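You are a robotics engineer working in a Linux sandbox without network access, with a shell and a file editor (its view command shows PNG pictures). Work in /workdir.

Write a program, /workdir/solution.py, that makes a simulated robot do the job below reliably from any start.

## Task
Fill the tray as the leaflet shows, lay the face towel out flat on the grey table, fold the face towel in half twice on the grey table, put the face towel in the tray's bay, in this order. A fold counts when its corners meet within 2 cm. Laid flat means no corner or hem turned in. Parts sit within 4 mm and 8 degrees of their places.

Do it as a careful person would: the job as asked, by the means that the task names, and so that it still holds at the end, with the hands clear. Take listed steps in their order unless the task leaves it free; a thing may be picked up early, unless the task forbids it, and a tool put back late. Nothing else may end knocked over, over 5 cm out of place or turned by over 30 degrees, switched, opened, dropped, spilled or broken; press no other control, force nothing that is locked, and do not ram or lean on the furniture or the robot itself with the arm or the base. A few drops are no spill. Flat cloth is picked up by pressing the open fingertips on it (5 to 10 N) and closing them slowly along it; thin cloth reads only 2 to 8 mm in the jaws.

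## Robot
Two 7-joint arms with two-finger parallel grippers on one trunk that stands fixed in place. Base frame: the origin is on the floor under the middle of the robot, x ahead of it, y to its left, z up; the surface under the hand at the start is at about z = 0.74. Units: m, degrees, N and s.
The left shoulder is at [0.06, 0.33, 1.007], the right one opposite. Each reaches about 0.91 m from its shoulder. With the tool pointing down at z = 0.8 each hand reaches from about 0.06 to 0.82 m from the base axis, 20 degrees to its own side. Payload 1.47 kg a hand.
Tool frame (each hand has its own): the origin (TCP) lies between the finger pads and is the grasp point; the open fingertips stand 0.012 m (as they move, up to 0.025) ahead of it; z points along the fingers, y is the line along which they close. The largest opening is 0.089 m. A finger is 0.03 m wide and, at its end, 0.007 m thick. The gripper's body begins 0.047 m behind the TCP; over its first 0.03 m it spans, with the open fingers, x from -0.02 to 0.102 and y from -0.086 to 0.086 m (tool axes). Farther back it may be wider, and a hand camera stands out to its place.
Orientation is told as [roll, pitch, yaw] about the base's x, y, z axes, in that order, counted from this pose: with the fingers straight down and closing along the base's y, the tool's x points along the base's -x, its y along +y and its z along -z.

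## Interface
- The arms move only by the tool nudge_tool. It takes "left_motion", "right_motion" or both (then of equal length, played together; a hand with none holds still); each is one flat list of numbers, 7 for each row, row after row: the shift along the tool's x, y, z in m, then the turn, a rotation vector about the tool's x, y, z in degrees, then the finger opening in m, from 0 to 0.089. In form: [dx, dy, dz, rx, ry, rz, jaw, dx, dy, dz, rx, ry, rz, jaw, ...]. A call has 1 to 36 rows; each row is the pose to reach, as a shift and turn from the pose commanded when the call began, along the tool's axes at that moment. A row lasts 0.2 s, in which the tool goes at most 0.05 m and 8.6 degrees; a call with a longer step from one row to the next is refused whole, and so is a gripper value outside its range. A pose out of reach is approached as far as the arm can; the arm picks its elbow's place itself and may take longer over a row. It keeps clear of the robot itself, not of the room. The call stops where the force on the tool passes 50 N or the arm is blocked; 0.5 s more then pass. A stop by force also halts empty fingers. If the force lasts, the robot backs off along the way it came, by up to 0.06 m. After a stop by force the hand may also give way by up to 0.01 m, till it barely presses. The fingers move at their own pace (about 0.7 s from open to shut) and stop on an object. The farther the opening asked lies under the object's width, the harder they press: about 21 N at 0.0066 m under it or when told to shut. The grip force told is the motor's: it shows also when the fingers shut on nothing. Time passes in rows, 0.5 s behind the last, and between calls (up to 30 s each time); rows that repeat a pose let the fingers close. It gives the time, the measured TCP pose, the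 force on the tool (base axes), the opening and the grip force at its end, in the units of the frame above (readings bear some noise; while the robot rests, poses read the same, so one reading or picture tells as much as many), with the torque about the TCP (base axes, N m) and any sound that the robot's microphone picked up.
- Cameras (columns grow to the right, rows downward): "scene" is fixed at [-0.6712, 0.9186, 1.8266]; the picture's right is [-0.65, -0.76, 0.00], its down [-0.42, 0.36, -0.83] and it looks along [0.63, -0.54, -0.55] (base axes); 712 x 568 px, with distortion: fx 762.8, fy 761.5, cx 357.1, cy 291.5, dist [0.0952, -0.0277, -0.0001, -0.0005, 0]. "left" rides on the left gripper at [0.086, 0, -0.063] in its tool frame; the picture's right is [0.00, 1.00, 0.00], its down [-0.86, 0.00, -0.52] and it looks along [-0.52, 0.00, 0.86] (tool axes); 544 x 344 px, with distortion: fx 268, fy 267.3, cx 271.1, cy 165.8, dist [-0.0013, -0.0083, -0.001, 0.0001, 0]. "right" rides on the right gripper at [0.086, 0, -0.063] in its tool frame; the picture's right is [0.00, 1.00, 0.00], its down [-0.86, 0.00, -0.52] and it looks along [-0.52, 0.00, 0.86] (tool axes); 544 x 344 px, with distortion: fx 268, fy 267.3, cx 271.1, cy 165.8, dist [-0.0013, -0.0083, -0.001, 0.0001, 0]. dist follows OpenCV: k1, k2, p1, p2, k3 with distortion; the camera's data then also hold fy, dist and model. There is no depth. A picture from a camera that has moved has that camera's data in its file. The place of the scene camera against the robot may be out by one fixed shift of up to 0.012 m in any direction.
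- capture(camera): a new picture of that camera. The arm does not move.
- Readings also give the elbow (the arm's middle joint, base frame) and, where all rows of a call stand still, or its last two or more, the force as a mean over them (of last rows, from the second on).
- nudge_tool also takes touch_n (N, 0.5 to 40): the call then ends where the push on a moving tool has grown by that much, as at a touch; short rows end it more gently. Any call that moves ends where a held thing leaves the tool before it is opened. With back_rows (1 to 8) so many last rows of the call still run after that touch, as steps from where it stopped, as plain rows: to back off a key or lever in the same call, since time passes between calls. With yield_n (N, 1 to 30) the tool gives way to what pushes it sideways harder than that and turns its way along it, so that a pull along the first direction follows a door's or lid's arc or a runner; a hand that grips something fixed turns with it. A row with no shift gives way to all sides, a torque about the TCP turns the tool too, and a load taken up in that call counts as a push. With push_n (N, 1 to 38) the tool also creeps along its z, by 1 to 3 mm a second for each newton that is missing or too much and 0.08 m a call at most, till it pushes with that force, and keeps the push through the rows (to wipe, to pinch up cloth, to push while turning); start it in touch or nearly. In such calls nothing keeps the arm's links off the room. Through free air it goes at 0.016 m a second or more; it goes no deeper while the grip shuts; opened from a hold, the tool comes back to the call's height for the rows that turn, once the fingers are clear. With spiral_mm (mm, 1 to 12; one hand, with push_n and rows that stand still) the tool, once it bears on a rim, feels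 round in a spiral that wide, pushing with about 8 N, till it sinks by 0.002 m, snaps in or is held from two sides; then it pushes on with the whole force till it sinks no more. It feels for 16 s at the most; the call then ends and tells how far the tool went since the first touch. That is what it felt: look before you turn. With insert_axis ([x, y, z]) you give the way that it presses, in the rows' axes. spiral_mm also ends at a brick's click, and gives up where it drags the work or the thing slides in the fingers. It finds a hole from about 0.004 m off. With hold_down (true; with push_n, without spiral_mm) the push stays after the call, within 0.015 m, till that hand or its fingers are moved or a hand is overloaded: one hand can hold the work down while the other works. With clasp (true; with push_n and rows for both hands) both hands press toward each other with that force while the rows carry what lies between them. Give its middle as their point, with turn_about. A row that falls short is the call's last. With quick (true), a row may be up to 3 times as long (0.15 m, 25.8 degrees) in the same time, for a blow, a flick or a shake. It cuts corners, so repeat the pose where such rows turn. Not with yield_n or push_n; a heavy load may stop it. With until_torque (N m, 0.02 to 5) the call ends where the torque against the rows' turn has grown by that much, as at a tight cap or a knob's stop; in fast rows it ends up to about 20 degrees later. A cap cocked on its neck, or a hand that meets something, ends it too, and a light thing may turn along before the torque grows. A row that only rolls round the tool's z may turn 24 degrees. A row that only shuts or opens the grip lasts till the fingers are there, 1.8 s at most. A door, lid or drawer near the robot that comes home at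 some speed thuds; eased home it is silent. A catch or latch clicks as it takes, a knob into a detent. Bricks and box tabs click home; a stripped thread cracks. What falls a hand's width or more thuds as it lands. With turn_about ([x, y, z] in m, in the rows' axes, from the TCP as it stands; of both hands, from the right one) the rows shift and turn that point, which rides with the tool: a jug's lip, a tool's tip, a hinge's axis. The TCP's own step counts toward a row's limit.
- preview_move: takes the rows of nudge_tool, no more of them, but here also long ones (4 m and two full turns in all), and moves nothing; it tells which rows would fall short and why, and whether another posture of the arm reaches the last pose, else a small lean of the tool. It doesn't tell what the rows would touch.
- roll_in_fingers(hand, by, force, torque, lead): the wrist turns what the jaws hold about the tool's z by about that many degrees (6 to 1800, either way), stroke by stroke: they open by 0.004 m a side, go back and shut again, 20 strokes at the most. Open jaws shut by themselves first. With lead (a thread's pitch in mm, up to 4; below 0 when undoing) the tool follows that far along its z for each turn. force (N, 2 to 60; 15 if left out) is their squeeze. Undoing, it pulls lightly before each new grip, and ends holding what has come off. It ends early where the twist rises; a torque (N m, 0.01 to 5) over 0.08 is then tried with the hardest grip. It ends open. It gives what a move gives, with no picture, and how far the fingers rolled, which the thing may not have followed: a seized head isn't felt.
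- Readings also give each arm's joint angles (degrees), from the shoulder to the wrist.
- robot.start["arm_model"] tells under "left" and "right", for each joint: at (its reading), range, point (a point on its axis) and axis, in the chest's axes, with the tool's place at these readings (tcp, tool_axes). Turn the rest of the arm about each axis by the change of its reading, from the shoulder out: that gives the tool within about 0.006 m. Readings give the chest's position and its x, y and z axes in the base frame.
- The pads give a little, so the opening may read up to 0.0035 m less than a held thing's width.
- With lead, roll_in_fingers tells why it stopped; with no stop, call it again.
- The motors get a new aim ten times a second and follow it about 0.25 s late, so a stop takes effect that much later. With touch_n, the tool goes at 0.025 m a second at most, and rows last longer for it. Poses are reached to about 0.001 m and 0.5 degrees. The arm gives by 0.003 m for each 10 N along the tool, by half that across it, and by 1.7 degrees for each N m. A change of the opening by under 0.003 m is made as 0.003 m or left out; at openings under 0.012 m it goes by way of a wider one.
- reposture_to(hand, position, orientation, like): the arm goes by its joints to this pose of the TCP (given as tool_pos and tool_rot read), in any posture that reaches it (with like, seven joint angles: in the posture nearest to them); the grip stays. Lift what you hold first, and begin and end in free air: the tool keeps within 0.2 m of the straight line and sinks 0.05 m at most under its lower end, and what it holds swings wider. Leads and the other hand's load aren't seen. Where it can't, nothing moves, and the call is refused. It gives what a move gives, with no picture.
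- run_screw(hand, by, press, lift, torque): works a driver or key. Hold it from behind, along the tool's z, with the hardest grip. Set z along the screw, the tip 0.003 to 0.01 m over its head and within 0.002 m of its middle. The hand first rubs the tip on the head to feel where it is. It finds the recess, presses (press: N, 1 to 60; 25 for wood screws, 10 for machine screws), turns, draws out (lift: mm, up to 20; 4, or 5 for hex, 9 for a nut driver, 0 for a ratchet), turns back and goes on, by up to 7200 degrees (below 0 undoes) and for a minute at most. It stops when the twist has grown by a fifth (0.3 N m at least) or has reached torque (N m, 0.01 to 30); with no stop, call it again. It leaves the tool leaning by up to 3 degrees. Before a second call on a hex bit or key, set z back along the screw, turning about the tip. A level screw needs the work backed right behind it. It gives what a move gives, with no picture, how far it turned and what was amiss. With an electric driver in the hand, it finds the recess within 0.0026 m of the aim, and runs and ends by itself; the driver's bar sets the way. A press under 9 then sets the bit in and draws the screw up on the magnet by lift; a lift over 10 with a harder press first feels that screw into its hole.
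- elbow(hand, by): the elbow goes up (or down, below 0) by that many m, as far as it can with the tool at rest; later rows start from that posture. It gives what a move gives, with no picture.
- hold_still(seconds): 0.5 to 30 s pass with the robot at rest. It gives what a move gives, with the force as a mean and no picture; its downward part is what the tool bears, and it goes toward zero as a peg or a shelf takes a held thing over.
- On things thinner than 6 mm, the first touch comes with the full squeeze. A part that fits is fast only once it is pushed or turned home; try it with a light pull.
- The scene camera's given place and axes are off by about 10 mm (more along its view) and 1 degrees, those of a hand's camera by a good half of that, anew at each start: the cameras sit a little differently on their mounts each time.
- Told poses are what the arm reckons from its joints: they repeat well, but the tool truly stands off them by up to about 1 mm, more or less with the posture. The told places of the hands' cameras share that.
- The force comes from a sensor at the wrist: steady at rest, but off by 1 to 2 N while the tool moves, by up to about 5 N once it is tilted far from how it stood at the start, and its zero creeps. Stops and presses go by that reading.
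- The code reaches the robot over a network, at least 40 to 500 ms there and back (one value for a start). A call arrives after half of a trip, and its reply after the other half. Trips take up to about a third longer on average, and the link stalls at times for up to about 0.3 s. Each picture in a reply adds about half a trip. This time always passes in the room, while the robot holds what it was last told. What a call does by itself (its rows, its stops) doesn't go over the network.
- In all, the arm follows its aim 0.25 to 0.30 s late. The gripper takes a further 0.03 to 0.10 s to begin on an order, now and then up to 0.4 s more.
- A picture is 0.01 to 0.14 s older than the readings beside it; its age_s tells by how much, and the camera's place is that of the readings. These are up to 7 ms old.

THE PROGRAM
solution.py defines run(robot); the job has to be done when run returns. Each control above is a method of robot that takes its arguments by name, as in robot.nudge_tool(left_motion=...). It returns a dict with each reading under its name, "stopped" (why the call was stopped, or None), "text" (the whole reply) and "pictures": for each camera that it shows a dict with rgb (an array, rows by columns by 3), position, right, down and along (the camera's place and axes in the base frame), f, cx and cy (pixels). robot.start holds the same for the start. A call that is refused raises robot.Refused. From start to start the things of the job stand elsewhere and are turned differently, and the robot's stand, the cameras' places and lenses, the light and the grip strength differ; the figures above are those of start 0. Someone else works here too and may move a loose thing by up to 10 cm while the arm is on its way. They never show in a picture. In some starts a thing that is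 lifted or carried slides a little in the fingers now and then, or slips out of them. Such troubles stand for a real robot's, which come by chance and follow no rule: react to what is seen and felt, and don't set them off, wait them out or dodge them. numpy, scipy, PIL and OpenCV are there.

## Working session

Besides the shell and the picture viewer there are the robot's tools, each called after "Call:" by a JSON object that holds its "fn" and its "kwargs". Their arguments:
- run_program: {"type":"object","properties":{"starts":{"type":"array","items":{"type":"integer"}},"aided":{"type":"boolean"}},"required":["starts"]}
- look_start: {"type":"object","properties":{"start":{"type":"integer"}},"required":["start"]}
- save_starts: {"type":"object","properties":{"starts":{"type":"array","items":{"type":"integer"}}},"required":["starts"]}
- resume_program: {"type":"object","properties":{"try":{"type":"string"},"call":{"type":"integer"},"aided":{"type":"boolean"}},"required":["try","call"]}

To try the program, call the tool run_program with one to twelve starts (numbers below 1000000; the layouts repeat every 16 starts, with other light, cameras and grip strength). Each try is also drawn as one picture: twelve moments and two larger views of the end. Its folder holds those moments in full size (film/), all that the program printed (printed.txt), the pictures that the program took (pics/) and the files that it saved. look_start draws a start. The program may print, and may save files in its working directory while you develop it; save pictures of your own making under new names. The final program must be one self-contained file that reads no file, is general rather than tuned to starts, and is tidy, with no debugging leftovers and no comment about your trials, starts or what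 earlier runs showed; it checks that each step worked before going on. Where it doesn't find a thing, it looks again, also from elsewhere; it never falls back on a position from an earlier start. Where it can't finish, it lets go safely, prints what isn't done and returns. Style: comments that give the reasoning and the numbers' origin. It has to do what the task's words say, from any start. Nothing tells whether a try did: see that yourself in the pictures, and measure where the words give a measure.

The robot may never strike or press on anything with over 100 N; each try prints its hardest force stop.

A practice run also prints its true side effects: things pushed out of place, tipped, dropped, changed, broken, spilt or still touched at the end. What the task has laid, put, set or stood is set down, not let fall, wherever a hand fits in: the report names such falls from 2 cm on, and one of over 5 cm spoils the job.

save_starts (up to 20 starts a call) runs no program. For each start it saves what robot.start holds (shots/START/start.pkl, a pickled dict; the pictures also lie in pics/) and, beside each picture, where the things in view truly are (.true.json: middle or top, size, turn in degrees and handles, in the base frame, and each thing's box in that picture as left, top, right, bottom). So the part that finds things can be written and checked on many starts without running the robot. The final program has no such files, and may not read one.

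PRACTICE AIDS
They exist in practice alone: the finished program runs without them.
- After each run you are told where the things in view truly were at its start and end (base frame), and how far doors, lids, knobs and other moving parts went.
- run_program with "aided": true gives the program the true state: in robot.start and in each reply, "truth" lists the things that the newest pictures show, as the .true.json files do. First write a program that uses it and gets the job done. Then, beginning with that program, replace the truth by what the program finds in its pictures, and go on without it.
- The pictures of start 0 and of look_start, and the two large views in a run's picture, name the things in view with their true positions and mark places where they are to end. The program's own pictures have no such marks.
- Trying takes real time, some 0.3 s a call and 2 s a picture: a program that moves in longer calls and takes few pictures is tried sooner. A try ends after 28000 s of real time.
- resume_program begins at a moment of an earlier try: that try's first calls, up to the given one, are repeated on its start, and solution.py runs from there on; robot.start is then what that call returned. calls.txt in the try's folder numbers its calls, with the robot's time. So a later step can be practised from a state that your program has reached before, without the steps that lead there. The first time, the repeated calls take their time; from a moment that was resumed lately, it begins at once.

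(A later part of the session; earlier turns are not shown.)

```bash
cd /workdir; cat src/50_room.py
```

```text
# ---------------------------------------------------------------------------------------
# What stands where, and moving among it
# ---------------------------------------------------------------------------------------

OVER_ALL = TABLE + 0.115                      # 24 mm over the tallest part in its pocket
TABLE_ENDS = (-0.445, 0.895)                  # in y, from the tray; a wall follows on the left


class Room:
    """Keeps the places of the things on the table up to date and the hands clear of them."""

    def __init__(self, arms):
        self.arms = arms
        self.tray = self.leaflet = self.edge = None
        self.feet = {}                        # standing part: the middle of its underside
        self.seated = set()                   # parts that are in their places

    def surface(self, part, point):
        """The point under this one at which a part would come to rest."""
        if part is SOAP and span(point - self.feet.get(DISH, UP)) < DISH.radius - SOAP.radius:
            return at_height(point, self.feet[DISH][2] + DISH_FLOOR)
        u, v, _ = self.tray.local(point)
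        if abs(u) > TRAY_HALF[0] or abs(v) > TRAY_HALF[1]:
            return at_height(point, TABLE)
        sunk = u < BLOCK_U or any(np.hypot(u - POCKET_U, v - p.pocket) < p.radius / 2 for p in PARTS)
        return at_height(point, TABLE + (TRAY_FLOOR if sunk else BLOCK_TOP))

    def gap(self, centres, radii, but=()):
        """The least distance of balls from the things on the table, but for those named."""
        gaps = [(self.tray.y + TABLE_ENDS[1] + 0.05 if self.tray else 1.0) - centres[:, 1]]
        if self.tray and self.tray not in but:
            local = self.tray.local(centres)
            out = np.c_[np.abs(local[:, :2]) - TRAY_HALF, local[:, 2] - WALL_TOP]
            hollow = (np.abs(local[:, :2] - [BAY_U, 0.0]) - BAY_HALF).max(1)
            gaps.append(np.hypot(np.linalg.norm(np.maximum(out, 0), axis=1), np.minimum(hollow, 0)))
        if self.leaflet:                      # taken as a solid wedge on its 0.193 deep base
            local = self.leaflet.local(centres)
            face = local @ unit([-LEAFLET[2], 0.0, LEAFLET[1]])
            out = np.c_[np.maximum(face, local[:, 0] - 0.193), np.abs(local[:, 1]) - LEAFLET[0],
                        local[:, 2] - LEAFLET[2]]
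            gaps.append(np.linalg.norm(np.maximum(out, 0), axis=1) + np.minimum(out.max(1), 0))
        for part, foot in self.feet.items():
            if part not in but:
                off = centres - foot
                for radius, height in ((part.radius, part.body), (part.top, part.height)):
                    out = np.c_[np.hypot(off[:, 0], off[:, 1]) - radius, off[:, 2] - height]
                    gaps.append(np.linalg.norm(np.maximum(out, 0), axis=1))
        return float((np.min(gaps, 0) - radii).min())

    def route(self, hand, goal, height=OVER_ALL):
        """Up, across and down to a goal; round the leaflet on the robot's side if need be."""
        up, over = (at_least(p, height) for p in (self.arms.pose(hand), goal))
        across = self.arms.rows({hand: [up, over]})[hand]
        halfway = min(across, key=lambda p: np.linalg.norm(2 * p.tip - up.tip - over.tip))
        routes = []
        for back in (0.0, 0.05, 0.1, 0.15, 0.2):
            way = [up, drawn_in(hand, halfway._replace(tip=halfway.tip - [back, 0, 0])), over]
            gap = min(self.gap(*hand_balls(p)) for p in self.arms.rows({hand: way})[hand])
            routes.append((min(gap, 0.02) - back / 100, way + [goal]))
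            if gap >= 0.02:
                break
        return max(routes, key=lambda r: r[0])[1]

    def travel(self, goals):
        """Takes empty hands to poses. An arm that has wound itself up is set right by its
        joints, high up and near its shoulder, where the swing of that meets nothing."""
        self.arms.go({hand: self.route(hand, goal) for hand, goal in goals.items()}, 0.045)
        for hand, goal in goals.items():
            if not self.arms.near(hand, goal) and not self.arms.wound(hand):
                self.arms.go({hand: self.route(hand, goal)})
            if self.arms.wound(hand) or not self.arms.near(hand, goal):
                way = bearing(goal.tip - SHOULDER[hand])
                home = Pose(at_height(SHOULDER[hand], TABLE + 0.3) + heading(way) * 0.38,
                            facing(way + 180), self.arms.jaw[hand])
                log('UNWIND', hand, self.arms.now[hand + '_joint angles'])  #DEV
                self.arms.go({hand: self.route(hand, home)}, 0.045)
                self.arms.unwind(hand, home)
                log('  unwound', hand, self.arms.now[hand + '_joint angles'])  #DEV
                if not self.arms.go({hand: self.route(hand, goal)}, 0.045):
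                    raise Unfinished(f"the {hand} arm cannot get to {np.round(goal.tip, 2)}")
        # An elbow that has swung out swings on from there, and the left one may meet the wall.
        toward = unit(level(self.arms.pose("left").tip - SHOULDER["left"]))
        if np.cross(toward, self.arms.now["left_elbow"] - SHOULDER["left"])[2] > 0.08:
            log('ELBOW', self.arms.now['left_elbow'], self.arms.now['left_joint angles'])  #DEV
            self.arms.call("elbow", hand="left", by=0.3)
            log('  raised', self.arms.now['left_elbow'], self.arms.now['left_joint angles'])  #DEV

    def carry(self, hand, goal, load, radius):
        """Carries a part to above a goal, no higher than 22 mm over what lies on the way, so
        that it does not fall far if it slips. load: points of its axis, in the tool's axes."""
        def clear(pose):
            centres, radii = hand_balls(pose)
            centres = np.vstack([centres, pose.tip + load @ pose.axes.T])
            radii = np.r_[radii, np.full(len(load), radius)]
            return min(self.gap(centres, radii), np.min(centres[:, 2] - radii) - TABLE) > 0.022

        start = self.arms.pose(hand)
        halfway = self.route(hand, goal)[1]
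        halfway = halfway._replace(tip=at_height(halfway.tip, goal.tip[2]))
        low = [start] + [drawn_in(hand, p) for p in self.arms.rows({hand: [halfway, goal]}, 0.025)[hand]]
        lifts = [next((h for h in np.arange(0.01, 0.125, 0.01) if clear(raised(p, h))), 0.12) for p in low]
        return self.arms.go({hand: [raised(p, h) for p, h in
                                    zip(low, ndimage.maximum_filter1d(lifts, 3))]}, 0.03)

    def vantage(self, hand, target, distance, twist=0.0):
        """A looking pose, with the wrist turned by twist from the middle of its range."""
        target = at_height(target, TABLE)
        return looking(hand, target, distance, bearing(target - SHOULDER[hand]) + 180.0 + twist)

    def view(self, hand, target, distance, twist=0.0):
        self.travel({hand: self.vantage(hand, target, distance, twist)})
        return self.arms.look(hand)

    def parking(self, hand):
        """Out at its own side, high over the table."""
        left = self.tray.y + TABLE_ENDS[1] - 0.18 if self.tray else 0.45
        return self.vantage(hand, [0.42, left if hand == "left" else -0.5], 0.40)

    def park(self, hand):
        self.travel({hand: self.parking(hand)})

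    def leave(self):
        """Lowers whatever the hands hold till it touches, lets go, and takes them well away."""
        held = {hand: self.arms.pose(hand) for hand in HANDS if self.arms.shut[hand]}
        if held:
            self.arms.go({hand: pose._replace(tip=at_height(pose.tip, TABLE + 0.01))
                          for hand, pose in held.items()}, step=0.005, touch_n=3.0)
        for hand in held:
            self.arms.release(hand, min(OPEN, self.arms.width(hand) + 0.02))
            self.arms.go({hand: at_least(self.arms.pose(hand), OVER_ALL)}, step=0.025)
        self.travel({hand: self.parking(hand) for hand in HANDS})

    def depth(self, right, left):
        """The x up to which the table is free of the leaflet between two values of y."""
        if self.leaflet is None:
            return self.edge + 0.37
        foot = self.leaflet.world(leaflet_face(np.linspace(-1, 1, 22), 0.0))
        return min(foot[(foot[:, 1] > right) & (foot[:, 1] < left), 0], default=self.edge + 0.6)

    def survey(self):
        """Finds the tray, calibrates both cameras on it, then finds the leaflet and the parts."""
        views = {hand: [] for hand in HANDS}
        # From 0.45 up, a picture covers 0.55 of the table's depth and 0.9 of its width.
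        for x, y in ((0.68, 0.27), (0.44, 0.30), (0.55, 0.18), (0.55, 0.48)):
            self.travel({h: self.vantage(h, [x, y * np.sign(SHOULDER[h][1])], 0.45) for h in HANDS})
            for hand in HANDS:
                views[hand].append(self.arms.look(hand))
            self.tray = spot_tray(views["left"] + views["right"], 0.8)
            if self.tray and len(views["left"]) > 1:
                break
        if self.tray is None:
            raise Unfinished("the tray was not found")
        wide = views["left"] + views["right"]
        for hand, rounds in (("left", ((0.30, -60), (0.28, 60), (0.22, 0))),
                             ("right", ((0.28, 75), (0.28, -75), (0.19, 0)))):
            self.park(OTHER[hand])
            views[hand] += self.calibrate(hand, views[hand], rounds)
        self.leaflet, edge = spot_leaflet(wide, self.tray), spot_table_edge(wide, self.tray)
        for x, distance, twist in ((-0.14, 0.3, 70), (0.2, 0.45, 0), (-0.14, 0.3, -70), (0.3, 0.45, 40)):
            if not (self.leaflet if x > 0 else edge):
                self.park("right")
                wide.append(self.view("left", self.tray.world([x, 0.3, 0]), distance, twist))
                self.park("left")
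                self.leaflet, edge = spot_leaflet(wide, self.tray), spot_table_edge(wide, self.tray)
        self.edge = edge or self.tray.x - TRAY_HALF[0]   # the table reaches at least that far
        self.spot_parts(views["right"])
        log('tray', rnd(self.tray), 'edge', self.edge, 'leaflet', self.leaflet and rnd(self.leaflet), {p.name: rnd(f) for p, f in self.feet.items()})  #DEV

    def calibrate(self, hand, earlier, rounds):
        """Turning the camera parts its sideways error from the tray's place, and changing its
        height parts its tilt from its shift. If the fit is poor, the tray was moved meanwhile."""
        for _ in range(3):
            views = [self.view(hand, self.tray.world([0.05, 0, 0]), distance, twist)
                     for distance, twist in rounds]
            self.arms.mount[hand][:] = 0.0
            self.tray = spot_tray(views[-2:], 0.8) or self.tray
            self.tray = fit_tray(self.tray, earlier + views, (25, 10, 6, 3, 3), True)[0]
            counts = [fit_tray(self.tray, [view], (3,))[1] for view in views]
            log('calibrated', hand, rnd(self.arms.mount[hand] * [1e3, 1e3, 1e3, 1, 1, 1], 1), rnd(self.tray, 4), counts)  #DEV
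            if min(counts) > 90:              # of 280 edge points, a picture shows about 200
                return views
            earlier = []
        raise Unfinished(f"the {hand} camera could not be calibrated on the tray")

    def on_leaflet(self, view, point):
        if self.leaflet is None:
            return False
        corners = self.leaflet.world(leaflet_face(np.array([-1, 1, 1, -1]), np.array([0, 0, 1, 1])))
        rim = np.vstack([np.linspace(corners[k - 1], corners[k], 8) for k in range(4)])
        return cv2.pointPolygonTest(np.float32(view.project(rim)),
                                    tuple(np.float32(view.project(point))), False) > 0

    def spot_parts(self, views, bases=(TABLE,)):
        """Brings the places of the loose standing parts up to date. A top counts where the
        part was before, or where some view shows the part's colour under it."""
        for part in [p for p in PARTS if p not in self.seated]:
            known, found = self.feet.get(part), []
            for view in views:
                middle = view.on_plane(view.centre, TABLE)[:2]
                wide = 1.1 * (view.place[2] - TABLE)
                for base in bases:
                    for foot in spot_tops(view, part, middle - wide, middle + wide, base):
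                        foot, share = fit_top(view, part, self.surface(part, foot))
                        colour = max(body_colour(other, part, foot) for other in views)
                        same = known is not None and span(foot - known) < 0.004
                        if share > 0.7 and (same or colour > 0.25) and self.may_lie(view, foot):
                            found.append((same + colour - np.linalg.norm(view.place - foot), foot))
            if found:
                self.feet[part] = max(found, key=lambda f: f[0])[1]

    def may_lie(self, view, point):
        """Whether a part seen there is real: not print on the leaflet, not on another table."""
        return (np.all(point[:2] > WORK_AREA[0]) and np.all(point[:2] < WORK_AREA[1])
                and point[1] > self.tray.y + TABLE_ENDS[0] - 0.05 and not self.on_leaflet(view, point))

    def patches(self, view, part):
        """Where a view may show a part that is not known to stand. White caps and gleams look
        like the dish, so its patches count only at the tray: elsewhere it cannot lean."""
        return [point for point in spot_patches(view, part) if self.may_lie(view, point)
                and all(span(point - foot) > p.radius for p, foot in self.feet.items() if p is not DISH)
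                and (part is not DISH or np.all(np.abs(self.tray.local(point)[:2]) - TRAY_HALF < 0.03))]

    def look_closely(self, part, rough, earlier):
        """Seen aslant, a standing part and a fallen one look alike, so looks from straight above."""
        view = self.view("right", rough, 0.22)
        self.spot_parts([earlier, view], (TABLE, TABLE + BLOCK_TOP))
        near = [point for point in self.patches(view, part) if span(point - rough) < 0.05]
        log('closely', part.name, rnd(rough), part in self.feet, rnd(near))  #DEV
        if part in self.feet or not near:
            return None
        if part not in BOTTLES:
            return near[0], 0.0
        lying = spot_lying(view, part, at_height(near[0], self.surface(part, near[0])[2] + part.radius))
        return lying and (lying[0], cap_bearing([earlier, view], part, *lying))

    def search(self, part, last=None):
        """Looks for a part round a place, then over all the table on the tray's side. A standing
        part is noted. Of a fallen one, the middle and the bearing of its top are given."""
        last = self.feet.pop(part, last)
        places = [] if last is None else [(last, 0.3, 0), (last + [0.08, -0.05, 0], 0.33, 50)]
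        places += [(self.tray.world([u, v, 0]), distance, twist) for u, v, distance, twist in (
            (0.2, -0.22, 0.4, 0), (-0.05, -0.25, 0.36, 60), (0.0, 0.0, 0.36, -50), (0.1, -0.36, 0.3, -50),
            (-0.12, -0.2, 0.3, -70), (0.3, -0.1, 0.36, 30), (0.1, 0.2, 0.4, 0))]
        views = []
        for place, distance, twist in places:
            views = views[-2:] + [self.view("right", place, distance, twist)]
            self.spot_parts(views, (TABLE, TABLE + BLOCK_TOP))
            for rough in self.patches(views[-1], part)[:2]:
                fallen = part not in self.feet and self.look_closely(part, rough, views[-1])
                if fallen:
                    return fallen
            if part in self.feet:
                return None
        raise Unfinished(f"the {part.name} was not found")

    def track_tray(self, view):
        """Refits the tray in a close view. Tells whether it still stands about where it did."""
        tray, count = fit_tray(self.tray, [view], (6, 3))
        log('track', count, rnd((np.array(tray) - self.tray) * [1e3, 1e3, 1], 2))  #DEV
        if count < 35:                        # one side alone, which gives 30, may match by chance
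            return False
        self.move_tray(tray)
        return True

    def refind_tray(self, hand):
        """Fits the tray afresh in a wide view: from where it stood, and from where it seems to."""
        for distance, twist in ((0.38, 0), (0.42, 50), (0.42, -50)):
            view = self.view(hand, self.tray.world([0.03, 0, 0]), distance, twist)
            count, tray = best_of(fit_tray(rough, [view], (15, 6, 3))[::-1]
                                  for rough in (self.tray, spot_tray([view], 0.5) or self.tray))
            if count > 66:                    # two of the four sides give 60 at most
                return self.move_tray(tray)
        raise Unfinished("the tray was lost from sight")

    def move_tray(self, tray):
        for part in self.seated:
            self.feet[part] = tray.world(self.tray.local(self.feet[part]))
        self.tray = tray
```

```bash
cd /workdir; cat src/60_fill.py src/90_run.py; cat dev/odd.py dev/hooks.py
```

```text
# ---------------------------------------------------------------------------------------
# Filling the tray. The parts stand on the right, so the right hand does it.
# ---------------------------------------------------------------------------------------

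class Filler:
    HAND = "right"
    LOOSE = 0.016                             # the jaws pass a part with 8 mm to each side
    ROOMY = 0.015                             # more room round the hand than this gains nothing

    def __init__(self, room):
        self.room, self.arms = room, room.arms

    def seat(self, part):
        """Where a part's foot belongs, and how deep that lies under the rim round it."""
        if part is SOAP:
            return self.room.feet[DISH] + UP * DISH_FLOOR, DISH.height - DISH_FLOOR
        return self.room.tray.world([POCKET_U, part.pocket, TRAY_FLOOR]), BLOCK_TOP - TRAY_FLOOR

    def ease(self, hold, but=()):
        """Scores a hold that is come to from above, in metres of room; -1 is out of reach."""
        if not (twist_ok(self.HAND, hold) and in_reach(self.HAND, hold)
                and in_reach(self.HAND, raised(hold, 0.11))):
            return -1.0
        loose = opened(hold, hold.jaw + self.LOOSE)
        poses = [hold] + [raised(loose, h) for h in (0, 0.02, 0.05, 0.1)]
        gap = self.room.gap(*map(np.concatenate, zip(*map(hand_balls, poses))), but)
        return min(gap, self.ROOMY) - 2e-5 * abs(wrist_twist(self.HAND, hold) - 180)

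    def best_hold(self, part, foot, tilt):
        """The score and pose of the best hold on a part that stands at foot, with the fingers
        tilted about their closing line. Parts are round, so the yaw is free."""
        in_place = foot[2] > TABLE and self.room.tray.local(foot)[0] > BLOCK_U
        but = (part, DISH, self.room.tray) if in_place else (part,)
        yaws = bearing(foot - SHOULDER[self.HAND]) + np.arange(50, 311, 10)
        holds = [Pose(foot + UP * part.grip, facing(y, tilt, y), 2 * part.radius) for y in yaws]
        return best_of((self.ease(hold, but), hold) for hold in holds)

    def best_spare(self, jaw, tilt, under, twists):
        """The score and pose for setting a part down on free table beside the tray. under is
        the point, in the tool's axes, that is to meet the table."""
        options = []
        for spot in self.room.tray.world(plan_grid((-0.04, -0.32), (0.2, -0.19), 0.06, 0.0)).reshape(-1, 3):
            free = self.room.gap(spot[None] + UP * 0.02, np.array([0.05]))
            for yaw in bearing(spot - SHOULDER[self.HAND]) + np.array(twists):
                axes = facing(yaw, tilt, yaw)
                hold = Pose(spot - axes @ under, axes, jaw)
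                options.append((min(self.ease(hold), free), hold))
        return best_of(options)

    def plan(self, part):
        """The least tilt at which the hand has reach and room at both ends of the move."""
        best = (-0.5, None)
        for tilt in (0, -8, 8, -16, 16, -24, 24, -32, 32, -40, -48):
            if best[0] < self.ROOMY - 2e-4 * abs(tilt):
                ends = [self.best_hold(part, foot, tilt)[0] for foot in (self.room.feet[part], self.seat(part)[0])]
                best = best_of([best, (min(ends) - 2e-4 * abs(tilt), tilt)])
        log('plan', part.name, rnd(best[0], 4), best[1])  #DEV
        if best[1] is None:
            raise Unfinished(f"the {part.name} or its place is out of reach")
        return best[1]

    def take(self, hold, top, fallen=False):
        """Comes down on a part whose top is at that height and grips it. Tells if that worked.
        After a touch on the way, the jaws would topple a standing bottle; nothing else minds."""
        hand, loose = self.HAND, opened(hold, hold.jaw + self.LOOSE)
        self.arms.go({hand: at_least(loose, top + 0.015)})
        down = self.arms.go({hand: loose}, step=0.005, touch_n=5.0)
        if (down or fallen) and self.arms.grip(hand, hold.jaw):
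            return True
        log('grip failed', down, self.arms.width(hand))  #DEV
        self.arms.release(hand, loose.jaw)
        return False

    def let_go(self, hold):
        self.arms.release(self.HAND, hold.jaw + 0.012)
        self.arms.go({self.HAND: at_least(self.arms.pose(self.HAND), OVER_ALL)}, step=0.025)

    def set_down(self, part, goal, load):
        """Carries the held part to a pose over bare table and lowers it till it touches."""
        hand = self.HAND
        self.room.carry(hand, goal, load, part.radius)
        if self.arms.holds(hand, goal.jaw):
            here = self.arms.pose(hand)
            down = here._replace(tip=at_height(here.tip, goal.tip[2] - 0.006))
            self.arms.go({hand: down}, step=0.003, touch_n=3.0)
        self.let_go(goal)

    def pick(self, part):
        """One attempt to take a standing part. Gives the tilt of the hold, or None."""
        hand, room = self.HAND, self.room
        tilt, planned = self.plan(part), dict(room.feet)
        hold = self.best_hold(part, planned[part], tilt)[1]
        room.travel({hand: at_least(opened(hold, hold.jaw + self.LOOSE), OVER_ALL)})
        view = self.arms.look(hand)
        room.spot_parts([view])
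        foot, share = fit_top(view, part, room.feet[part])
        devpart(self.arms, 'seen', part, foot, share, 'yaw', round(yaw_and_swing(hold.axes)[0]))  #DEV
        if share < 0.6:
            del room.feet[part]
        elif all(span(room.feet[p] - planned.get(p, UP)) < 0.008 for p in room.feet):   # none moved
            if self.take(hold._replace(tip=foot + UP * part.grip), foot[2] + part.height,
                         part not in BOTTLES):
                del room.feet[part]
                return tilt
        return None

    def rescue(self, part, middle, cap):
        """Takes a fallen part to the free table. A bottle is taken aslant and turned upright
        about the jaws' closing line; the 90 degrees are shared out so that the camera clears
        the table both times. Without room or reach for that, it is only laid more handily,
        with its cap toward the shoulder. The dish and the soap settle flat by themselves."""
        bottle, rest = part in BOTTLES, self.room.surface(part, middle)
        foot = middle - heading(cap) * part.body / 2 * bottle
        # Each way: the yaw against the cap, the tilts before and after, the wrist's twists after.
        ways = [(0, -55, 35, (100, 140, 180, 220, 260)), (180, 30, -60, (150, 180, 210))] * bottle
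        ways += [(flip, tilt, tilt, [t for t in (50, 90, 180, 270, 310) if abs(wrap(t - flip)) >= 130])
                 for tilt in (0, -25, 20) for flip in range(0, 360, 90 if bottle else 30)]
        options = []
        for flip, tilt, then, twists in ways:
            endwise = bottle and flip % 180 > 0
            jaw, axes = part.height if endwise else 2 * part.radius, facing(cap + flip, tilt, cap + flip)
            if jaw + self.LOOSE > OPEN:
                continue
            centre = rest + heading(cap) * (part.height - part.body) / 2 * endwise
            low = centre + UP * (0.002 + 0.015 * abs(np.sin(np.radians(tilt))))   # a finger's corner
            under = ((foot if then != tilt else centre) - low) @ axes
            room, goal = self.best_spare(jaw, then, under, twists)
            for rise in np.arange(0.0, part.radius if bottle else 0.031, 0.005):
                for aside in (0.0, -0.008, 0.008):
                    hold = Pose(low + UP * rise + heading(cap + flip) * aside, axes, jaw)
                    cost = 0.004 * (then == tilt) + 0.001 * endwise + rise / 2 + abs(aside) / 4
                    options.append((min(room, self.ease(hold), 0.008) - cost, hold, goal))
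        score, hold, goal = best_of(options)
        log('rescue', rnd(score, 4), rnd(hold.tip), rnd(hold.axes[:, 2], 2), hold.jaw, rnd(goal.tip), rnd(goal.axes[:, 2], 2), (truth() or {}).get(TN[part.name]))  #DEV
        if score < -0.5:
            raise Unfinished(f"the {part.name} has fallen out of reach")
        self.room.travel({self.HAND: at_least(opened(hold, hold.jaw + self.LOOSE), OVER_ALL)})
        if self.take(hold, middle[2] + 0.035, True):
            ends = np.array([part.radius / 2, part.height - part.radius / 2]) * bottle
            self.set_down(part, goal, (foot + np.outer(ends, heading(cap)) - hold.tip) @ hold.axes)

    def insert(self, hold, depth):
        """Lowers the held part into its place. Tells whether it went past the rim."""
        hand = self.HAND

        def lower():
            here = self.arms.pose(hand)
            self.arms.go({hand: here._replace(tip=at_height(here.tip, hold.tip[2] - 0.003))},
                         step=0.002, touch_n=4.0)
            log('touch', rnd((self.arms.pose(hand).tip - hold.tip) * 1e3, 1))  #DEV
            return self.arms.pose(hand).tip[2] - hold.tip[2] < 0.45 * depth

        self.arms.go({hand: raised(hold, depth + 0.008)}, step=0.025)
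        if lower() or lower():                # brushing the rim also ends the first descent
            return True
        here = self.arms.pose(hand)
        self.arms.play({hand: [here] * 4}, push_n=6.0, spiral_mm=4.0,
                       insert_axis=[float(v) for v in -here.axes[2]])
        log('spiral', rnd((self.arms.pose(hand).tip - hold.tip) * 1e3, 1))  #DEV
        return self.arms.pose(hand).tip[2] - hold.tip[2] < 0.45 * depth

    def place(self, part, tilt):
        """One attempt to set the held part in. Whatever happens, the hand ends empty."""
        hand, room = self.HAND, self.room
        hold = self.best_hold(part, self.seat(part)[0], tilt)[1]
        up = hold.axes[2]                     # the part's axis, in the tool's axes
        load = np.outer(np.array([part.radius, part.height]) - part.grip, up)
        there = room.carry(hand, raised(hold, 0.04), load, part.radius)
        if not self.arms.holds(hand, hold.jaw):
            log('LOST', part.name, (truth() or {}).get(TN[part.name]))  #DEV
            return self.let_go(hold)
        view = self.arms.look(hand)
        steady = there and room.track_tray(view)
        if steady and part is SOAP:
            room.feet[DISH] = fit_top(view, DISH, room.feet[DISH])[0]
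        devpart(self.arms, 'in hand', part, self.arms.pose(hand).tip - UP * part.grip, 0, 'yaw', round(yaw_and_swing(hold.axes)[0]))  #DEV
        seat, depth = self.seat(part)
        hold = hold._replace(tip=seat + UP * part.grip)
        if steady and self.insert(hold, depth):
            self.let_go(hold)
            view = self.arms.look(hand)
            room.track_tray(view)
            seat = self.seat(part)[0]
            foot, share = fit_top(view, part, seat)
            devpart(self.arms, 'placed', part, foot, share, 'vs seat', rnd((foot - seat) * 1e3, 1))  #DEV
            if self.is_seated(part, foot, share):
                room.feet[part] = seat
                room.seated.add(part)
        else:
            # It has slid in the fingers, or the tray has been moved: start afresh.
            log('PUT BACK', part.name, there, steady)  #DEV
            self.set_down(part, self.best_spare(hold.jaw, tilt, -up * part.grip, (90, 135, 180, 225, 270))[1], load)
            room.refind_tray(hand)

    def is_seated(self, part, foot, share):
        """A part on the rim would show 8 mm too high, which reads as 4 mm or more aside."""
        return share > 0.6 and span(foot - self.seat(part)[0]) < 0.0035

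    def fill(self, part):
        room, last = self.room, None
        for _ in range(14):                   # a fall costs up to three rounds
            fallen = None if part in room.feet else room.search(part, last)
            if fallen:
                self.rescue(part, *fallen)
            elif (tilt := self.pick(part)) is not None:
                self.place(part, tilt)
            if part in room.seated:
                return
            last = at_height(self.arms.pose(self.HAND).tip, TABLE)
        raise Unfinished(f"the {part.name} could not be set into its place")

    def check(self):
        """Looks whether all parts still sit in their places, and strikes out those that don't."""
        room, doubtful = self.room, list(PARTS)
        room.park("left")
        room.refind_tray(self.HAND)
        for v, twist in ((0.0, 0), (0.08, 50), (-0.06, -50), (0.04, -90)):
            if doubtful:
                view = room.view(self.HAND, room.tray.world([POCKET_U, v, 0.0]), 0.25, twist)
                room.track_tray(view)
                log('check', [(p.name, rnd((f - room.feet[p])[:2] * 1e3, 1), s) for p in doubtful for f, s in [fit_top(view, p, room.feet[p])]])  #DEV
                doubtful = [p for p in doubtful if not self.is_seated(p, *fit_top(view, p, room.feet[p]))]
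        for part in set(doubtful + [SOAP] * (DISH in doubtful)):
            room.seated.remove(part)
            del room.feet[part]
        return not doubtful

    def run(self):
        for part in PARTS:
            if part not in self.room.seated:
                self.fill(part)



def run(robot):
    """The steps in their order. If one fails, or a part has left its place by the end, the work
    is taken up again from the first step that does not hold."""
    room, stowed = Room(Arms(robot)), False
    DEV['truth'] = robot.start.get('truth')  #DEV
    for _ in range(4):
        try:
            undone = "the tray is not filled" + ("" if stowed else ", the towel is not folded in its bay")
            room.leave() if room.edge else room.survey()
            Filler(room).run()
            if not stowed:
                undone = "the towel is not folded in its bay"
                Folder(room).run()
                stowed = True
            undone = "not all parts are seen in their places"
            if Filler(room).check():
                undone = None
                break
        except (Unfinished, robot.Refused) as reason:
            undone += f" ({reason})"
        log('UNFINISHED', undone)  #DEV
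    try:
        room.leave()
    except (Unfinished, robot.Refused) as reason:
        print(f"The hands could not be parked ({reason}).")
    print(f"Not done: {undone}." if undone else "The tray is filled and the folded towel is in its bay.")
def run(robot):
    a=Arms(robot); DEV['truth']=robot.start.get('truth'); room=Room(a); F=Filler(room); rng=np.random.default_rng(START)
    room.survey()
    for part in PARTS:
        try:
            for _ in range(3):
                if part not in room.feet: room.search(part)
                tilt=F.pick(part)
                if tilt is not None: break
            kind=rng.integers(3)
            if kind<2 and not (part is SOAP and kind==1): spot=room.tray.world([rng.uniform(-.06,.03),-.114+rng.choice([-1,1])*rng.uniform(.3,.8)*part.radius,.036])
            elif part is SOAP: spot=F.seat(part)[0]+heading(rng.uniform(120,300))*rng.uniform(.01,.025)+UP*.025
            else: spot=F.seat(part)[0]+heading(rng.uniform(130,230))*rng.uniform(.3,1.2)*part.radius+UP*.03
            hold=F.best_hold(part,at_height(spot,TABLE),tilt)[1]; hold=hold._replace(tip=spot+UP*part.grip)
            room.carry('right',raised(hold,.02),np.outer(np.array([part.radius,part.height])-part.grip,hold.axes[2]),part.radius); a.go({'right':hold})
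            F.let_go(hold); a.look('right'); t=truth().get(TN[part.name])
            log('DROPPED',part.name,kind,t and (rnd(room.tray.local(t['centre'])),t['tilt']))
            t0=a.now['t']; fallen=room.search(part,at_height(spot,TABLE))
            if fallen: F.rescue(part,*fallen)
            F.fill(part); log('RECOVERED',part.name,'%.0f s'%(a.now['t']-t0))
        except (Unfinished,robot.Refused) as e:
            log('UNFINISHED',e); room.leave()
            if part is DISH: break
    log('CHECK',len(room.seated)==6 and F.check())
# ======== development hooks (not part of the final program) ========
import os, pickle, time, re
LOG = open('log.txt', 'w')
_m = re.search(r'start(\d+)', os.getcwd()); START = int(_m.group(1)) if _m else 0
DEV = {'n': 0, 'truth': None, 'arms': None}
def rnd(a, n=3): return np.round(np.asarray(a, float), n).tolist()
def log(*a):
    t = DEV['arms'].now['t'] if DEV['arms'] else 0
    print('[%d %.0fs]' % (DEV['n'], t), *a, file=LOG, flush=True)
def truth():
    t = DEV['truth']
    return None if t is None else {x['name']: x for x in (t['things'] if isinstance(t, dict) else t)}
_call, _go = Arms.call, Arms.go
def call(self, control, **k):
    DEV['arms'] = self
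    try:
        r = _call(self, control, **k)
    except Exception as e:
        log('REFUSED', control, e); raise
    DEV['n'] += 1
    if 'truth' in r: DEV['truth'] = r['truth']
    if control!='capture': print(DEV['n'],r['left_joint angles'],r['right_joint angles'],r['left_tool_pos'],r['right_tool_pos'],file=open('joints.txt','a'))
    for h in HANDS:
        e = r.get(h + '_elbow')
        if e is not None and control != 'capture' and e[2] < .92: log('LOW ELBOW', h, e, r[h + '_joint angles'])
    if r.get('stopped') and 'as was asked' not in r['stopped']: log('STOP', r['stopped'][:150])
    for l in r['text'].split('\n'):
        if 'out of reach' in l or 'sound' in l.lower() or 'heard' in l.lower(): log('TEXT', l[:220], self.now['left_joint angles'] if l.startswith('left') else self.now['right_joint angles'])
    if control == 'capture':
        h = k['camera']; p = dict(r['pictures'][h]); p['truth'] = truth(); p['hand'] = h
        if h != 'scene': p['mount'] = self.mount[h].copy(); p['pose'] = tuple(self.pose(h))
        pickle.dump(p, open('p%03d_%s.pkl' % (DEV['n'], h), 'wb'))
    return r
Arms.call = call

TN=dict(zip([p.name for p in PARTS],['small soap dish','round guest soap','foot soak jar','lip balm stick','body oil bottle','bath foam bottle']))
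def devpart(arms,what,part,foot,share,*more):
    T=truth(); t=T.get(TN[part.name]) if T else None
    log(what,part.name,rnd(foot),'share %.2f'%share,'' if t is None else 'true-est %s tilt %s'%(rnd((np.array(t['centre'])-UP*part.height/2-foot)*1e3,1),t.get('tilt')),*more)

def true_corners():
    T=truth(); t=T and T.get('face towel'); return None if not t else np.array(t['own_corners'])
def devtowel(arms,hand):
    C=true_corners()
    if C is None: return ''
    d=C-arms.pose(hand).tip; k=np.argmin(np.linalg.norm(d,axis=1)); return 'corner%d %s'%(k,rnd(d[k]*1e3,0))
def devcloth(cloth,vertices=()):
    C=true_corners(); DEV['look']=DEV.get('look',0)+1
    log('LOOK',DEV['look'],'share %.2f'%cloth.share,'' if C is None else ('open',truth()['face towel']['lies_open'],'sides',rnd(np.linalg.norm(C-np.roll(C,1,0),axis=1))))
    v=cloth.views[1]; g=plan_grid(cloth.middle[:2]-.24,cloth.middle[:2]+.24,.0012,TABLE+.003)[::-1,::-1]
    ims=[np.stack([w.at(w.masked(w.rgb[...,k]),g) for k in (2,1,0)],-1) for w in cloth.views]
    im=ims[1]
    for o in (ims[0],ims[2]): im=np.where(np.isnan(im),o,im)
    im=np.ascontiguousarray(np.clip(np.nan_to_num(im)*130,0,255).astype(np.uint8)); px=lambda p:(int((g[0,0,1]-p[1])/.0012),int((g[0,0,0]-p[0])/.0012))
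    cv2.polylines(im,[np.array([px(p) for p in cloth.outline[::3]])],True,(0,255,0),1)
    for i,x in enumerate(vertices):
        cv2.line(im,px(x.point),px(x.point+x.inward*.028),(255,255,255),1); cv2.putText(im,'%.2f'%x.corner,tuple(np.array(px(x.point-x.inward*.018))+[-14,4]),0,.42,(0,0,0),1,cv2.LINE_AA)
        print(START,DEV['look'],rnd(cloth.notes[i],1),round(x.corner,2),None if C is None else round(1e3*min(span(c-x.point) for c in C)),file=open('vertices.txt','a'))
    for c in ([] if C is None else C): cv2.circle(im,px(c),4,(0,255,255),1)
    cv2.putText(im,'%d/%d %.2f'%(START,DEV['look'],cloth.share),(3,392),0,.6,(0,255,255),2); cv2.imwrite('look%02d.png'%DEV['look'],im)

def restore(robot,folder):
    import glob,ast
    a=Arms(robot); DEV['truth']=robot.start.get('truth'); DEV['arms']=a; room=Room(a)
    for h in HANDS: a.mount[h][:]=pickle.load(open(sorted(glob.glob('/workdir/runs/%s/p*_%s.pkl'%(folder,h)))[-1],'rb'))['mount']
    m=re.search(r'tray (\[.*?\]) edge (\S+) leaflet (\[.*?\])',open('/workdir/runs/%s/log.txt'%folder).read())
    room.tray=Spot(*ast.literal_eval(m[1])); room.edge=float(m[2]); room.leaflet=Spot(*ast.literal_eval(m[3]))
    return a,room
def counter():
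    f='/workdir/tmp/counter'; n=int(open(f).read()); open(f,'w').write(str(n+1)); return n
P={}
def name_corners(flat):
    DEV["spin"]=0
    C=true_corners()
    if C is not None: DEV['order']=[int(np.argmin([span(c-f) for c in C])) for f in flat]; DEV['flat']=C[DEV['order']]
def layers(tag,n=2):
    C=true_corners()
    if C is None or 'order' not in DEV: return
    nr,fr,fl,nl=C[DEV['order']]; mm=lambda v:[int(round(x*1e3)) for x in v]
    if n==1: log(tag,'R',mm(nr-fr),'L',mm(nl-fl))
    else:
        S=[fl,nl,nr,fr] if not P.get('M') else [nl,fl,fr,nr]; R=turn(UP*DEV.get('spin',0)); log(tag,*sum([['L%d'%(k+1),mm((S[k]-S[0])@R)] for k in (1,2,3)],[]),'max %d'%(1e3*max(span(p-q) for p in S for q in S)))
REC=[]
def rec(**k):
    C=true_corners(); k.update(start=START,n=DEV['n'],P=dict(P),spin=DEV.get('spin',0),true=None if C is None or 'order' not in DEV else C[DEV['order']],order=DEV.get('order')); REC.append(k); pickle.dump(REC,open('rec.pkl','wb'))
_look=Spreader.look
def look(self,*a):
    if self.arms.now['t']>P.get('cap',640) and 'CAP' in globals(): raise Unfinished('time cap')
    return _look(self,*a)
Spreader.look=look
def devlayers(n,floor): layers('FOLD1' if n==2 else 'STOW' if floor else 'FOLD2',1 if n==2 else 2)
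def devcorner(v,c,out,met,n,floor,k,miss):
    DEV['cn']=DEV.get('cn',0)+1; C=true_corners()
    g=plan_grid(c[:2]-[.07,.05],c[:2]+[.03,.05],.0005,c[2])[::-1,::-1]
    im=np.nan_to_num(v.at(v.masked(v.rgb.mean(2)),g)); m=np.median(im[100:,60:140]); im=np.clip((im/m-.55)*330,0,255).astype(np.uint8); im=cv2.cvtColor(im,cv2.COLOR_GRAY2BGR)
    px=lambda p:(int((g[0,0,1]-p[1])/.0005),int((g[0,0,0]-p[0])/.0005)); txt=''
    if C is not None and 'order' in DEV:
        T=C[DEV['order']]; TP=v.on_plane(v.project(T),c[2]); ks=(2,3,0,1) if n==4 else (2,3) if k==2 else (1,0)
        for j,col in zip(ks,((255,0,0),(0,255,0),(0,255,255),(0,0,255))): cv2.circle(im,px(TP[j]),2,col,-1)
        S=T[list(ks)]; txt='true %.0f top err %s stack err %s'%(1e3*max(span(p-q) for p in S for q in S),rnd(out@(met[-2]-S[-1])*1e3,0),rnd(((met[-1]-S)@out.T).min(0)*1e3,0))
    cv2.circle(im,px(met[-2]),5,(0,0,255),1); cv2.circle(im,px(met[-1]),5,(255,255,0),1)
    for p in met[:-2]: cv2.drawMarker(im,px(p),(255,0,255),cv2.MARKER_CROSS,6)
    cv2.putText(im,'%d %s %.0f'%(START,'F1' if n==2 else 'bay' if floor else 'F2',miss*1e3),(2,195),0,.45,(255,0,255),1); cv2.imwrite('corner%02d.png'%DEV['cn'],im)
    log('  CORNER','F1' if n==2 else 'bay' if floor else 'F2',k,'miss %.0f'%(miss*1e3),txt)
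    rec(stage='corner',layers=n,floor=floor,k=k,met=list(met),out=out,corner=c)
```

```bash
cd /workdir; cat src/70_towel.py
```

```text
# ---------------------------------------------------------------------------------------
# Handling the towel
# ---------------------------------------------------------------------------------------

AHEAD, LEFTWARD = np.eye(3)[:2]
INWARD = {"left": -LEFTWARD, "right": LEFTWARD}

# How a hand takes cloth: the inner finger comes down on it at point, the outer one beside it.
# inward runs from the outer finger to the inner one.
Nip = namedtuple("Nip", "point inward yaw jaw roll")


class Towel:
    """Looking at the towel, taking hold of it and letting it go."""

    def __init__(self, room):
        self.room, self.arms = room, room.arms
        self.place = np.array([room.edge + 0.2, room.tray.y + 0.33, TABLE])   # where to look first

    def views(self, target, distance, shifts):
        """Views of the left hand, all turned alike so that they match well."""
        first = self.room.vantage("left", target + np.r_[shifts[0], 0.0], distance)
        self.room.travel({"left": first, "right": self.room.parking("right")})
        views = [self.arms.look("left")]
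        for shift in shifts[1:]:
            self.arms.go({"left": first._replace(tip=first.tip + np.r_[np.subtract(shift, shifts[0]), 0.0])})
            views.append(self.arms.look("left"))
        return views

    def look(self, distance=0.34):
        """The towel from around its middle. The shifts also look past the fingers."""
        for attempt in range(6):
            shifts = np.array([[0.03, 0.05], [-0.08, 0.0], [0.03, -0.05]]) * distance / 0.34
            cloth = Cloth(self.views(self.place, distance, shifts), self.place)
            if cloth.outline is None:         # look farther along the table, then over the tray
                self.place = self.place + LEFTWARD * (0.2, -0.45, 0.25)[attempt % 3]
                continue
            off, self.place = span(cloth.middle - self.place), at_height(cloth.middle, TABLE)
            if off < 0.07:
                return cloth
        raise Unfinished("the towel was not found")

    def poised(self, hand, nip):
        """The pose in which a nip's fingers meet the cloth, or None if it is out of reach.
        The roll lowers the outer finger. A lean for reach goes about the closing line, so that
        both fingertips still touch, and the hand moves over to bring their low ends to the nip."""
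        for pitch in sorted(range(-30, 31, 3), key=abs):
            axes = leaned(facing(nip.yaw, nip.roll, bearing(nip.inward)), pitch, nip.yaw)
            across = axes[:, 1] * np.sign(axes[:, 1] @ nip.inward)
            over = heading(nip.yaw) * np.clip(pitch / 15, -1, 1) * 0.008
            pose = Pose(nip.point + over - across * nip.jaw / 2, axes, nip.jaw)
            if in_reach(hand, pose) and in_reach(hand, raised(pose, 0.11)):
                return pose
        return None

    def room_for(self, pose, way):
        """The least gap round a hand that comes down at a pose, as far as the fingers may sink,
        and gathers the cloth along a way: nothing else may get between the jaws."""
        low = pose._replace(tip=at_height(pose.tip, TABLE + TRAY_FLOOR))
        poses = [Pose(low.tip + way * (low.jaw - jaw) / 2, low.axes, jaw)
                 for jaw in np.linspace(low.jaw, 0.004, 4)] + [raised(low, 0.03), raised(low, 0.06)]
        return self.room.gap(*map(np.concatenate, zip(*map(hand_balls, poses))))

    def can_take(self, hand, nip):
        """Whether a nip is in reach and has room. The outer finger, 7 mm thick, has to stand
        on the table, or it would catch on the table's edge."""
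        pose = self.poised(hand, nip)
        return bool(pose and twist_ok(hand, pose, 30) and self.room_for(pose, nip.inward) > 0.003
                    and (nip.point - nip.inward * nip.jaw)[0] > self.room.edge + 0.009)

    def holds(self, hand):
        return self.arms.shut[hand] and self.arms.width(hand) > 0.0012   # cloth reads 2 mm or more

    def touch(self, poses):
        """Brings hands over poses and sets their open fingertips on the cloth there."""
        self.room.travel({hand: at_least(pose, OVER_ALL) for hand, pose in poses.items()})
        self.arms.go({hand: raised(pose, 0.02) for hand, pose in poses.items()}, step=0.025)
        for hand, pose in poses.items():
            down = pose._replace(tip=at_height(pose.tip, TABLE - 0.008))
            self.arms.go({hand: down}, step=0.005, touch_n=3.0)

    def gather(self, ways, push):
        """Shuts the jaws along the cloth under a push. A hand with a way moves along it by as
        much as its fingers close, so that one of them stays put. Tells if all hold cloth."""
        rows = {}
        for hand, way in ways.items():
            here = self.arms.pose(hand)
            closing = [opened(here, jaw) for jaw in np.r_[np.linspace(here.jaw, 0.004, 7)[1:], 0, 0]]
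            rows[hand] = [p._replace(tip=p.tip + way * (here.jaw - max(p.jaw, 0.004)) / 2)
                          for p in closing]
        self.arms.play(rows, push_n=push)
        self.arms.shut.update(dict.fromkeys(ways, True))
        for hand in ways: log('  pinch', hand, 'end %.4f w %.4f' % (self.arms.pose(hand).tip[2] - TABLE, self.arms.width(hand)), devtowel(self.arms, hand))  #DEV
        return all(self.holds(hand) for hand in ways)

    def take(self, nips):
        """Pinches the towel's edge: the outer finger scoops it up against the inner one, and
        the cloth beyond does not move. Two hands shut together, or one would pull the edge from
        under the other. 7 N is the middle of the push that cloth needs."""
        if not all(self.can_take(hand, nip) for hand, nip in nips.items()):
            log('  NO ROOM', nips)  #DEV
            return False
        self.touch({hand: self.poised(hand, nip) for hand, nip in nips.items()})
        return self.gather({hand: nip.inward for hand, nip in nips.items()}, 7.0)

    def carry(self, ways, step=0.025, **options):
        """Moves hands that hold cloth through ways of (tip, axes). Tells if they still hold it."""
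        ways = {hand: [reaching(hand, tip, axes, 0.0) for tip, axes in way] for hand, way in ways.items()}
        self.arms.go(ways, step, 6.0, **options)
        return all(self.holds(hand) for hand in ways)

    def let_go(self, hands, away):
        """Opens the jaws and lifts them, a little toward the side where the held edge belongs."""
        for hand in hands:
            self.arms.shut[hand] = False
        self.arms.play({hand: [opened(self.arms.pose(hand), 0.04)] * 2 for hand in hands})
        ways = {}
        for hand in hands:
            here = self.arms.pose(hand)
            ways[hand] = [at_least(here._replace(tip=here.tip + away * 0.02), z) for z in (TABLE + 0.05, OVER_ALL)]
            ways[hand] = [reaching(hand, *pose) for pose in ways[hand]]
        self.arms.go(ways, step=0.02)

    def trail(self, hand):
        """Hangs the towel from one hand, which undoes its crumples, and draws it out along
        the table toward the tray. It hangs 0.42 long at most: its diagonal."""
        end = np.array([self.room.edge + 0.19, self.room.tray.y + TRAY_HALF[1] + 0.065, TABLE])
        here, axes = self.arms.pose(hand), facing(180)
        aloft = end + [0, 0.45 if hand == "left" else 0.2, 0.44]   # the right arm gets no farther
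        if self.carry({hand: [(at_least(here, TABLE + 0.12).tip, here.axes), (aloft, axes)]}, 0.03):
            self.carry({hand: [(end + [0, 0.07, 0.045], axes), (end + UP * 0.012, axes)]})
        self.let_go([hand], -LEFTWARD)
        self.place = end + LEFTWARD * 0.18

    def give_up(self):
        """A nip has missed or slipped: a hand that still has the towel aloft lays it down."""
        log('  GIVE UP', [self.arms.width(h) for h in HANDS])  #DEV
        holding = [hand for hand in HANDS if self.holds(hand)]
        if holding and self.arms.pose(holding[0]).tip[2] > TABLE + 0.03:
            free = OTHER[holding[0]]
            self.let_go([free], -INWARD[free])
            self.room.park(free)
            self.trail(holding[0])
        else:
            self.let_go(HANDS, np.zeros(3))

    def pluck(self, points):
        """Pinches up the top layer alone, with narrow jaws and a light push, at the first of
        these points that has room, and draws the towel out by it. That undoes folds."""
        options = []
        for rank, point in enumerate(points):
            for yaw in bearing(point - SHOULDER["left"]) + np.arange(60, 301, 30):
                pose = reaching("left", at_height(point, TABLE + 0.02), facing(yaw), 0.03)
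                options.append((min(self.room_for(pose, 0.0), 0.012) - 1e-4 * rank
                                - 1e-6 * abs(wrist_twist("left", pose) - 180), pose))
        room, pose = best_of(options)
        log('pluck', rnd(room), rnd(pose.tip))  #DEV
        if room < 0.0:
            raise Unfinished("the towel lies where no hand can take it")
        self.touch({"left": raised(pose, 0.03)})
        if self.gather({"left": np.zeros(3)}, 5.0):
            self.trail("left")
        else:
            self.give_up()


class Spreader(Towel):
    """Lays the towel flat. Hung between two points of its hem, a sheet falls into two plain
    layers, and then its corners show. Hung between two neighbouring corners, it falls into one."""

    SLANT = 20.0                              # the fingers point inward, as the cloth pulls them

    def nips(self, hand, vertex):
        """The ways to pinch a vertex, each after its cost. 28 mm in, a corner is wider than
        the finger. Closing along the line that halves it, and upright, holds best."""
        found = []
        for askew in (0, -18, 18, -35, 35):
            inward = heading(bearing(vertex.inward) + askew)
            for by in (90, -90):
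                nip = Nip(vertex.point + vertex.inward * 0.028, inward, bearing(inward) + by, 0.05, 6.0)
                if self.can_take(hand, nip):
                    tilt = self.poised(hand, nip).axes[2, 0]
                    found.append(((tilt / 0.6) ** 2 + (askew / 120) ** 2, nip))
        return found

    def hoist(self, nips):
        """The ways (tip, axes) from two nips to where the towel hangs across the table."""
        left, right = (nips[hand].point for hand in HANDS)
        line, width = bearing(left - right), max(span(left - right) - 0.015, 0.19)
        first = level(left + right) / 2
        last = np.array([self.room.edge + 0.2, self.room.tray.y + TRAY_HALF[1] + 0.25, 0.0])
        ways = {hand: [] for hand in HANDS}
        for f, height in ((0.0, 0.07), (0.15, 0.18), (0.4, 0.28), (0.7, 0.34), (1.0, 0.35)):
            now = line + f * wrap(90 - line)
            for hand, side in zip(HANDS, (0, 180)):
                # The jaws come to close across the line between the hands, by the least turn.
                yaw = nips[hand].yaw + f * wrap(90 - line) - f * wrap(2 * (nips[hand].yaw - line)) / 2
                tip = first + f * (last - first) + heading(now + side) * width / 2
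                ways[hand].append((at_height(tip, TABLE + height),
                                   facing(yaw, self.SLANT * min(1, 0.5 + f), now + side + 180)))
        return ways

    def best_pair(self, vertices):
        """The best two vertices to lift: their score, their nips, and whether both are corners."""
        options = [(-9.0, None, False)]
        easy = {hand: [(v, *option) for v in vertices for option in self.nips(hand, v)] for hand in HANDS}
        for one, left_cost, left in easy["left"]:
            for other, right_cost, right in easy["right"]:
                apart, line = span(one.point - other.point), bearing(one.point - other.point)
                # Corners over a side apart are opposite ones: they leave the other two in one place.
                score = (one.corner + other.corner - left_cost - right_cost
                         - (wrap(line - 90) / 180) ** 2 - 4 * max(0.0, SIDE - 0.02 - apart)
                         - max(0.0, apart - SIDE - 0.02) * (1 + 14 * one.corner * other.corner))
                if apart > 0.17 and abs(wrap(line - 90)) < 110 and score > -0.5:
                    options.append((score, {"left": left, "right": right}, min(one.corner, other.corner) > 0.6))
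        options.sort(key=lambda option: -option[0])
        return next(option for option in options if option[1] is None or self.workable(option[1]))

    def workable(self, nips):
        poses = {hand: [self.poised(hand, nips[hand])] + [reaching(hand, *w, 0.0) for w in way]
                 for hand, way in self.hoist(nips).items()}
        for hand in HANDS:
            twists = [wrist_twist(hand, pose) for pose in poses[hand]]
            if not all(twist_ok(hand, p, 30) for p in poses[hand]) or np.abs(np.diff(twists)).max() > 120:
                return False
        return min(map(hands_gap, poses["left"], poses["right"])) > 0.015

    def site(self, by_hem):
        """Where to lay the towel: its middle's y, and the x at which the hands end and begin.
        It goes as near the tray as lets the left hand pinch its near corner upright: that takes
        0.25 between wrist and shoulder. Held by other than a hem, it needs more room all round."""
        aside, rim = (0.235, 0.075) if by_hem else (0.27, 0.10)
        options = []
        for y in self.room.tray.y + TRAY_HALF[1] + np.arange(aside, 0.37, 0.01):
            depth = self.room.depth(y - 0.17, y + 0.17)
            near = max(self.room.edge + rim, min(0.365, depth - 0.35))
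            stretch = span([near - 0.045, y + 0.13, 0.0] - SHOULDER["left"])
            options.append((min(stretch, 0.25) - y / 20, y, near, min(depth + 0.005, near + 0.365)))
        return best_of(options)[1:]

    def spread(self, nips, corners):
        """Lifts the towel by two nips, pulls it taut and lays it down toward the robot."""
        ways = self.hoist(nips)
        axes = {hand: ways[hand][-1][1] for hand in HANDS}
        middle = (ways["left"][-1][0] + ways["right"][-1][0]) / 2

        def both(points, width):
            return {hand: [(p - INWARD[hand] * width / 2, axes[hand]) for p in points] for hand in HANDS}

        def apart():
            return span(self.arms.pose("left").tip - self.arms.pose("right").tip)

        if not (self.take(nips) and self.carry(ways) and self.carry(both([middle], 0.42), 0.002, touch_n=3.0)):
            return self.give_up()
        width = apart() - 0.006
        log('  stretched', rnd(apart()), rnd(self.arms.force('left'), 1), rnd(self.arms.force('right'), 1), [self.arms.width(h) for h in HANDS], devtowel(self.arms, 'left'))  #DEV
        y, near, far = self.site(corners and width < SIDE)
        # The lower hem touches at a height of 0.29. It tucks under unless it trails behind the
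        # hands then, as it does in the first half swing (0.45 s) after they start from rest.
        for way, step in ((((far, 0.35),), 0.022), (((far, 0.312),), 0.007),
                          (((near + 0.035, 0.03), (near, 0.012)), 0.03)):
            if not self.carry(both([np.array([x, y, TABLE + z]) for x, z in way], width), step):
                return self.give_up()
        self.let_go(HANDS, -AHEAD)
        self.place = np.array([near + 0.13, y, TABLE])

    def flatten(self, suits):
        """Gives the corners of the towel once it lies flat in a place that suits."""
        spreads = 2                           # a heap is drawn out first
        for _ in range(24):
            cloth = self.look()
            corners = cloth.flat()
            devcloth(cloth, cloth.vertices)  #DEV
            if corners is not None and suits(corners):
                return corners
            corners, stray = cloth.quadrangle()
            if stray < 0.015 and cloth.share < 0.6:   # it lies folded, open at the far left
                self.pluck(corners[2] + np.outer((0.2, 0.3, 0.5), corners[0] - corners[2]))
                continue
            score, nips, both = self.best_pair(cloth.vertices)
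            log('pair %.2f' % score, nips and {h: (rnd(n.point), round(n.yaw)) for h, n in nips.items()})  #DEV
            if nips and (both or cloth.share > 0.9 or spreads < 2):
                self.spread(nips, both)
                spreads += 1
                continue
            spreads = 0
            score, nip = best_of([(-9.0, None)] + [
                (v.corner + 2 * span(v.point - cloth.middle) - cost - 1e-3 * abs(wrap(nip.yaw - 180)), nip)
                for v in cloth.vertices for cost, nip in self.nips("left", v)])
            log('trail %.2f' % score, nip and (rnd(nip.point), round(nip.yaw)))  #DEV
            if nip is None:
                self.pluck(np.linspace(cloth.outline.mean(0), cloth.outline[::60], 4)[:3].reshape(-1, 3))
            elif self.take({"left": nip}):
                self.trail("left")
            else:
                self.give_up()
        raise Unfinished("the towel could not be laid flat")
```

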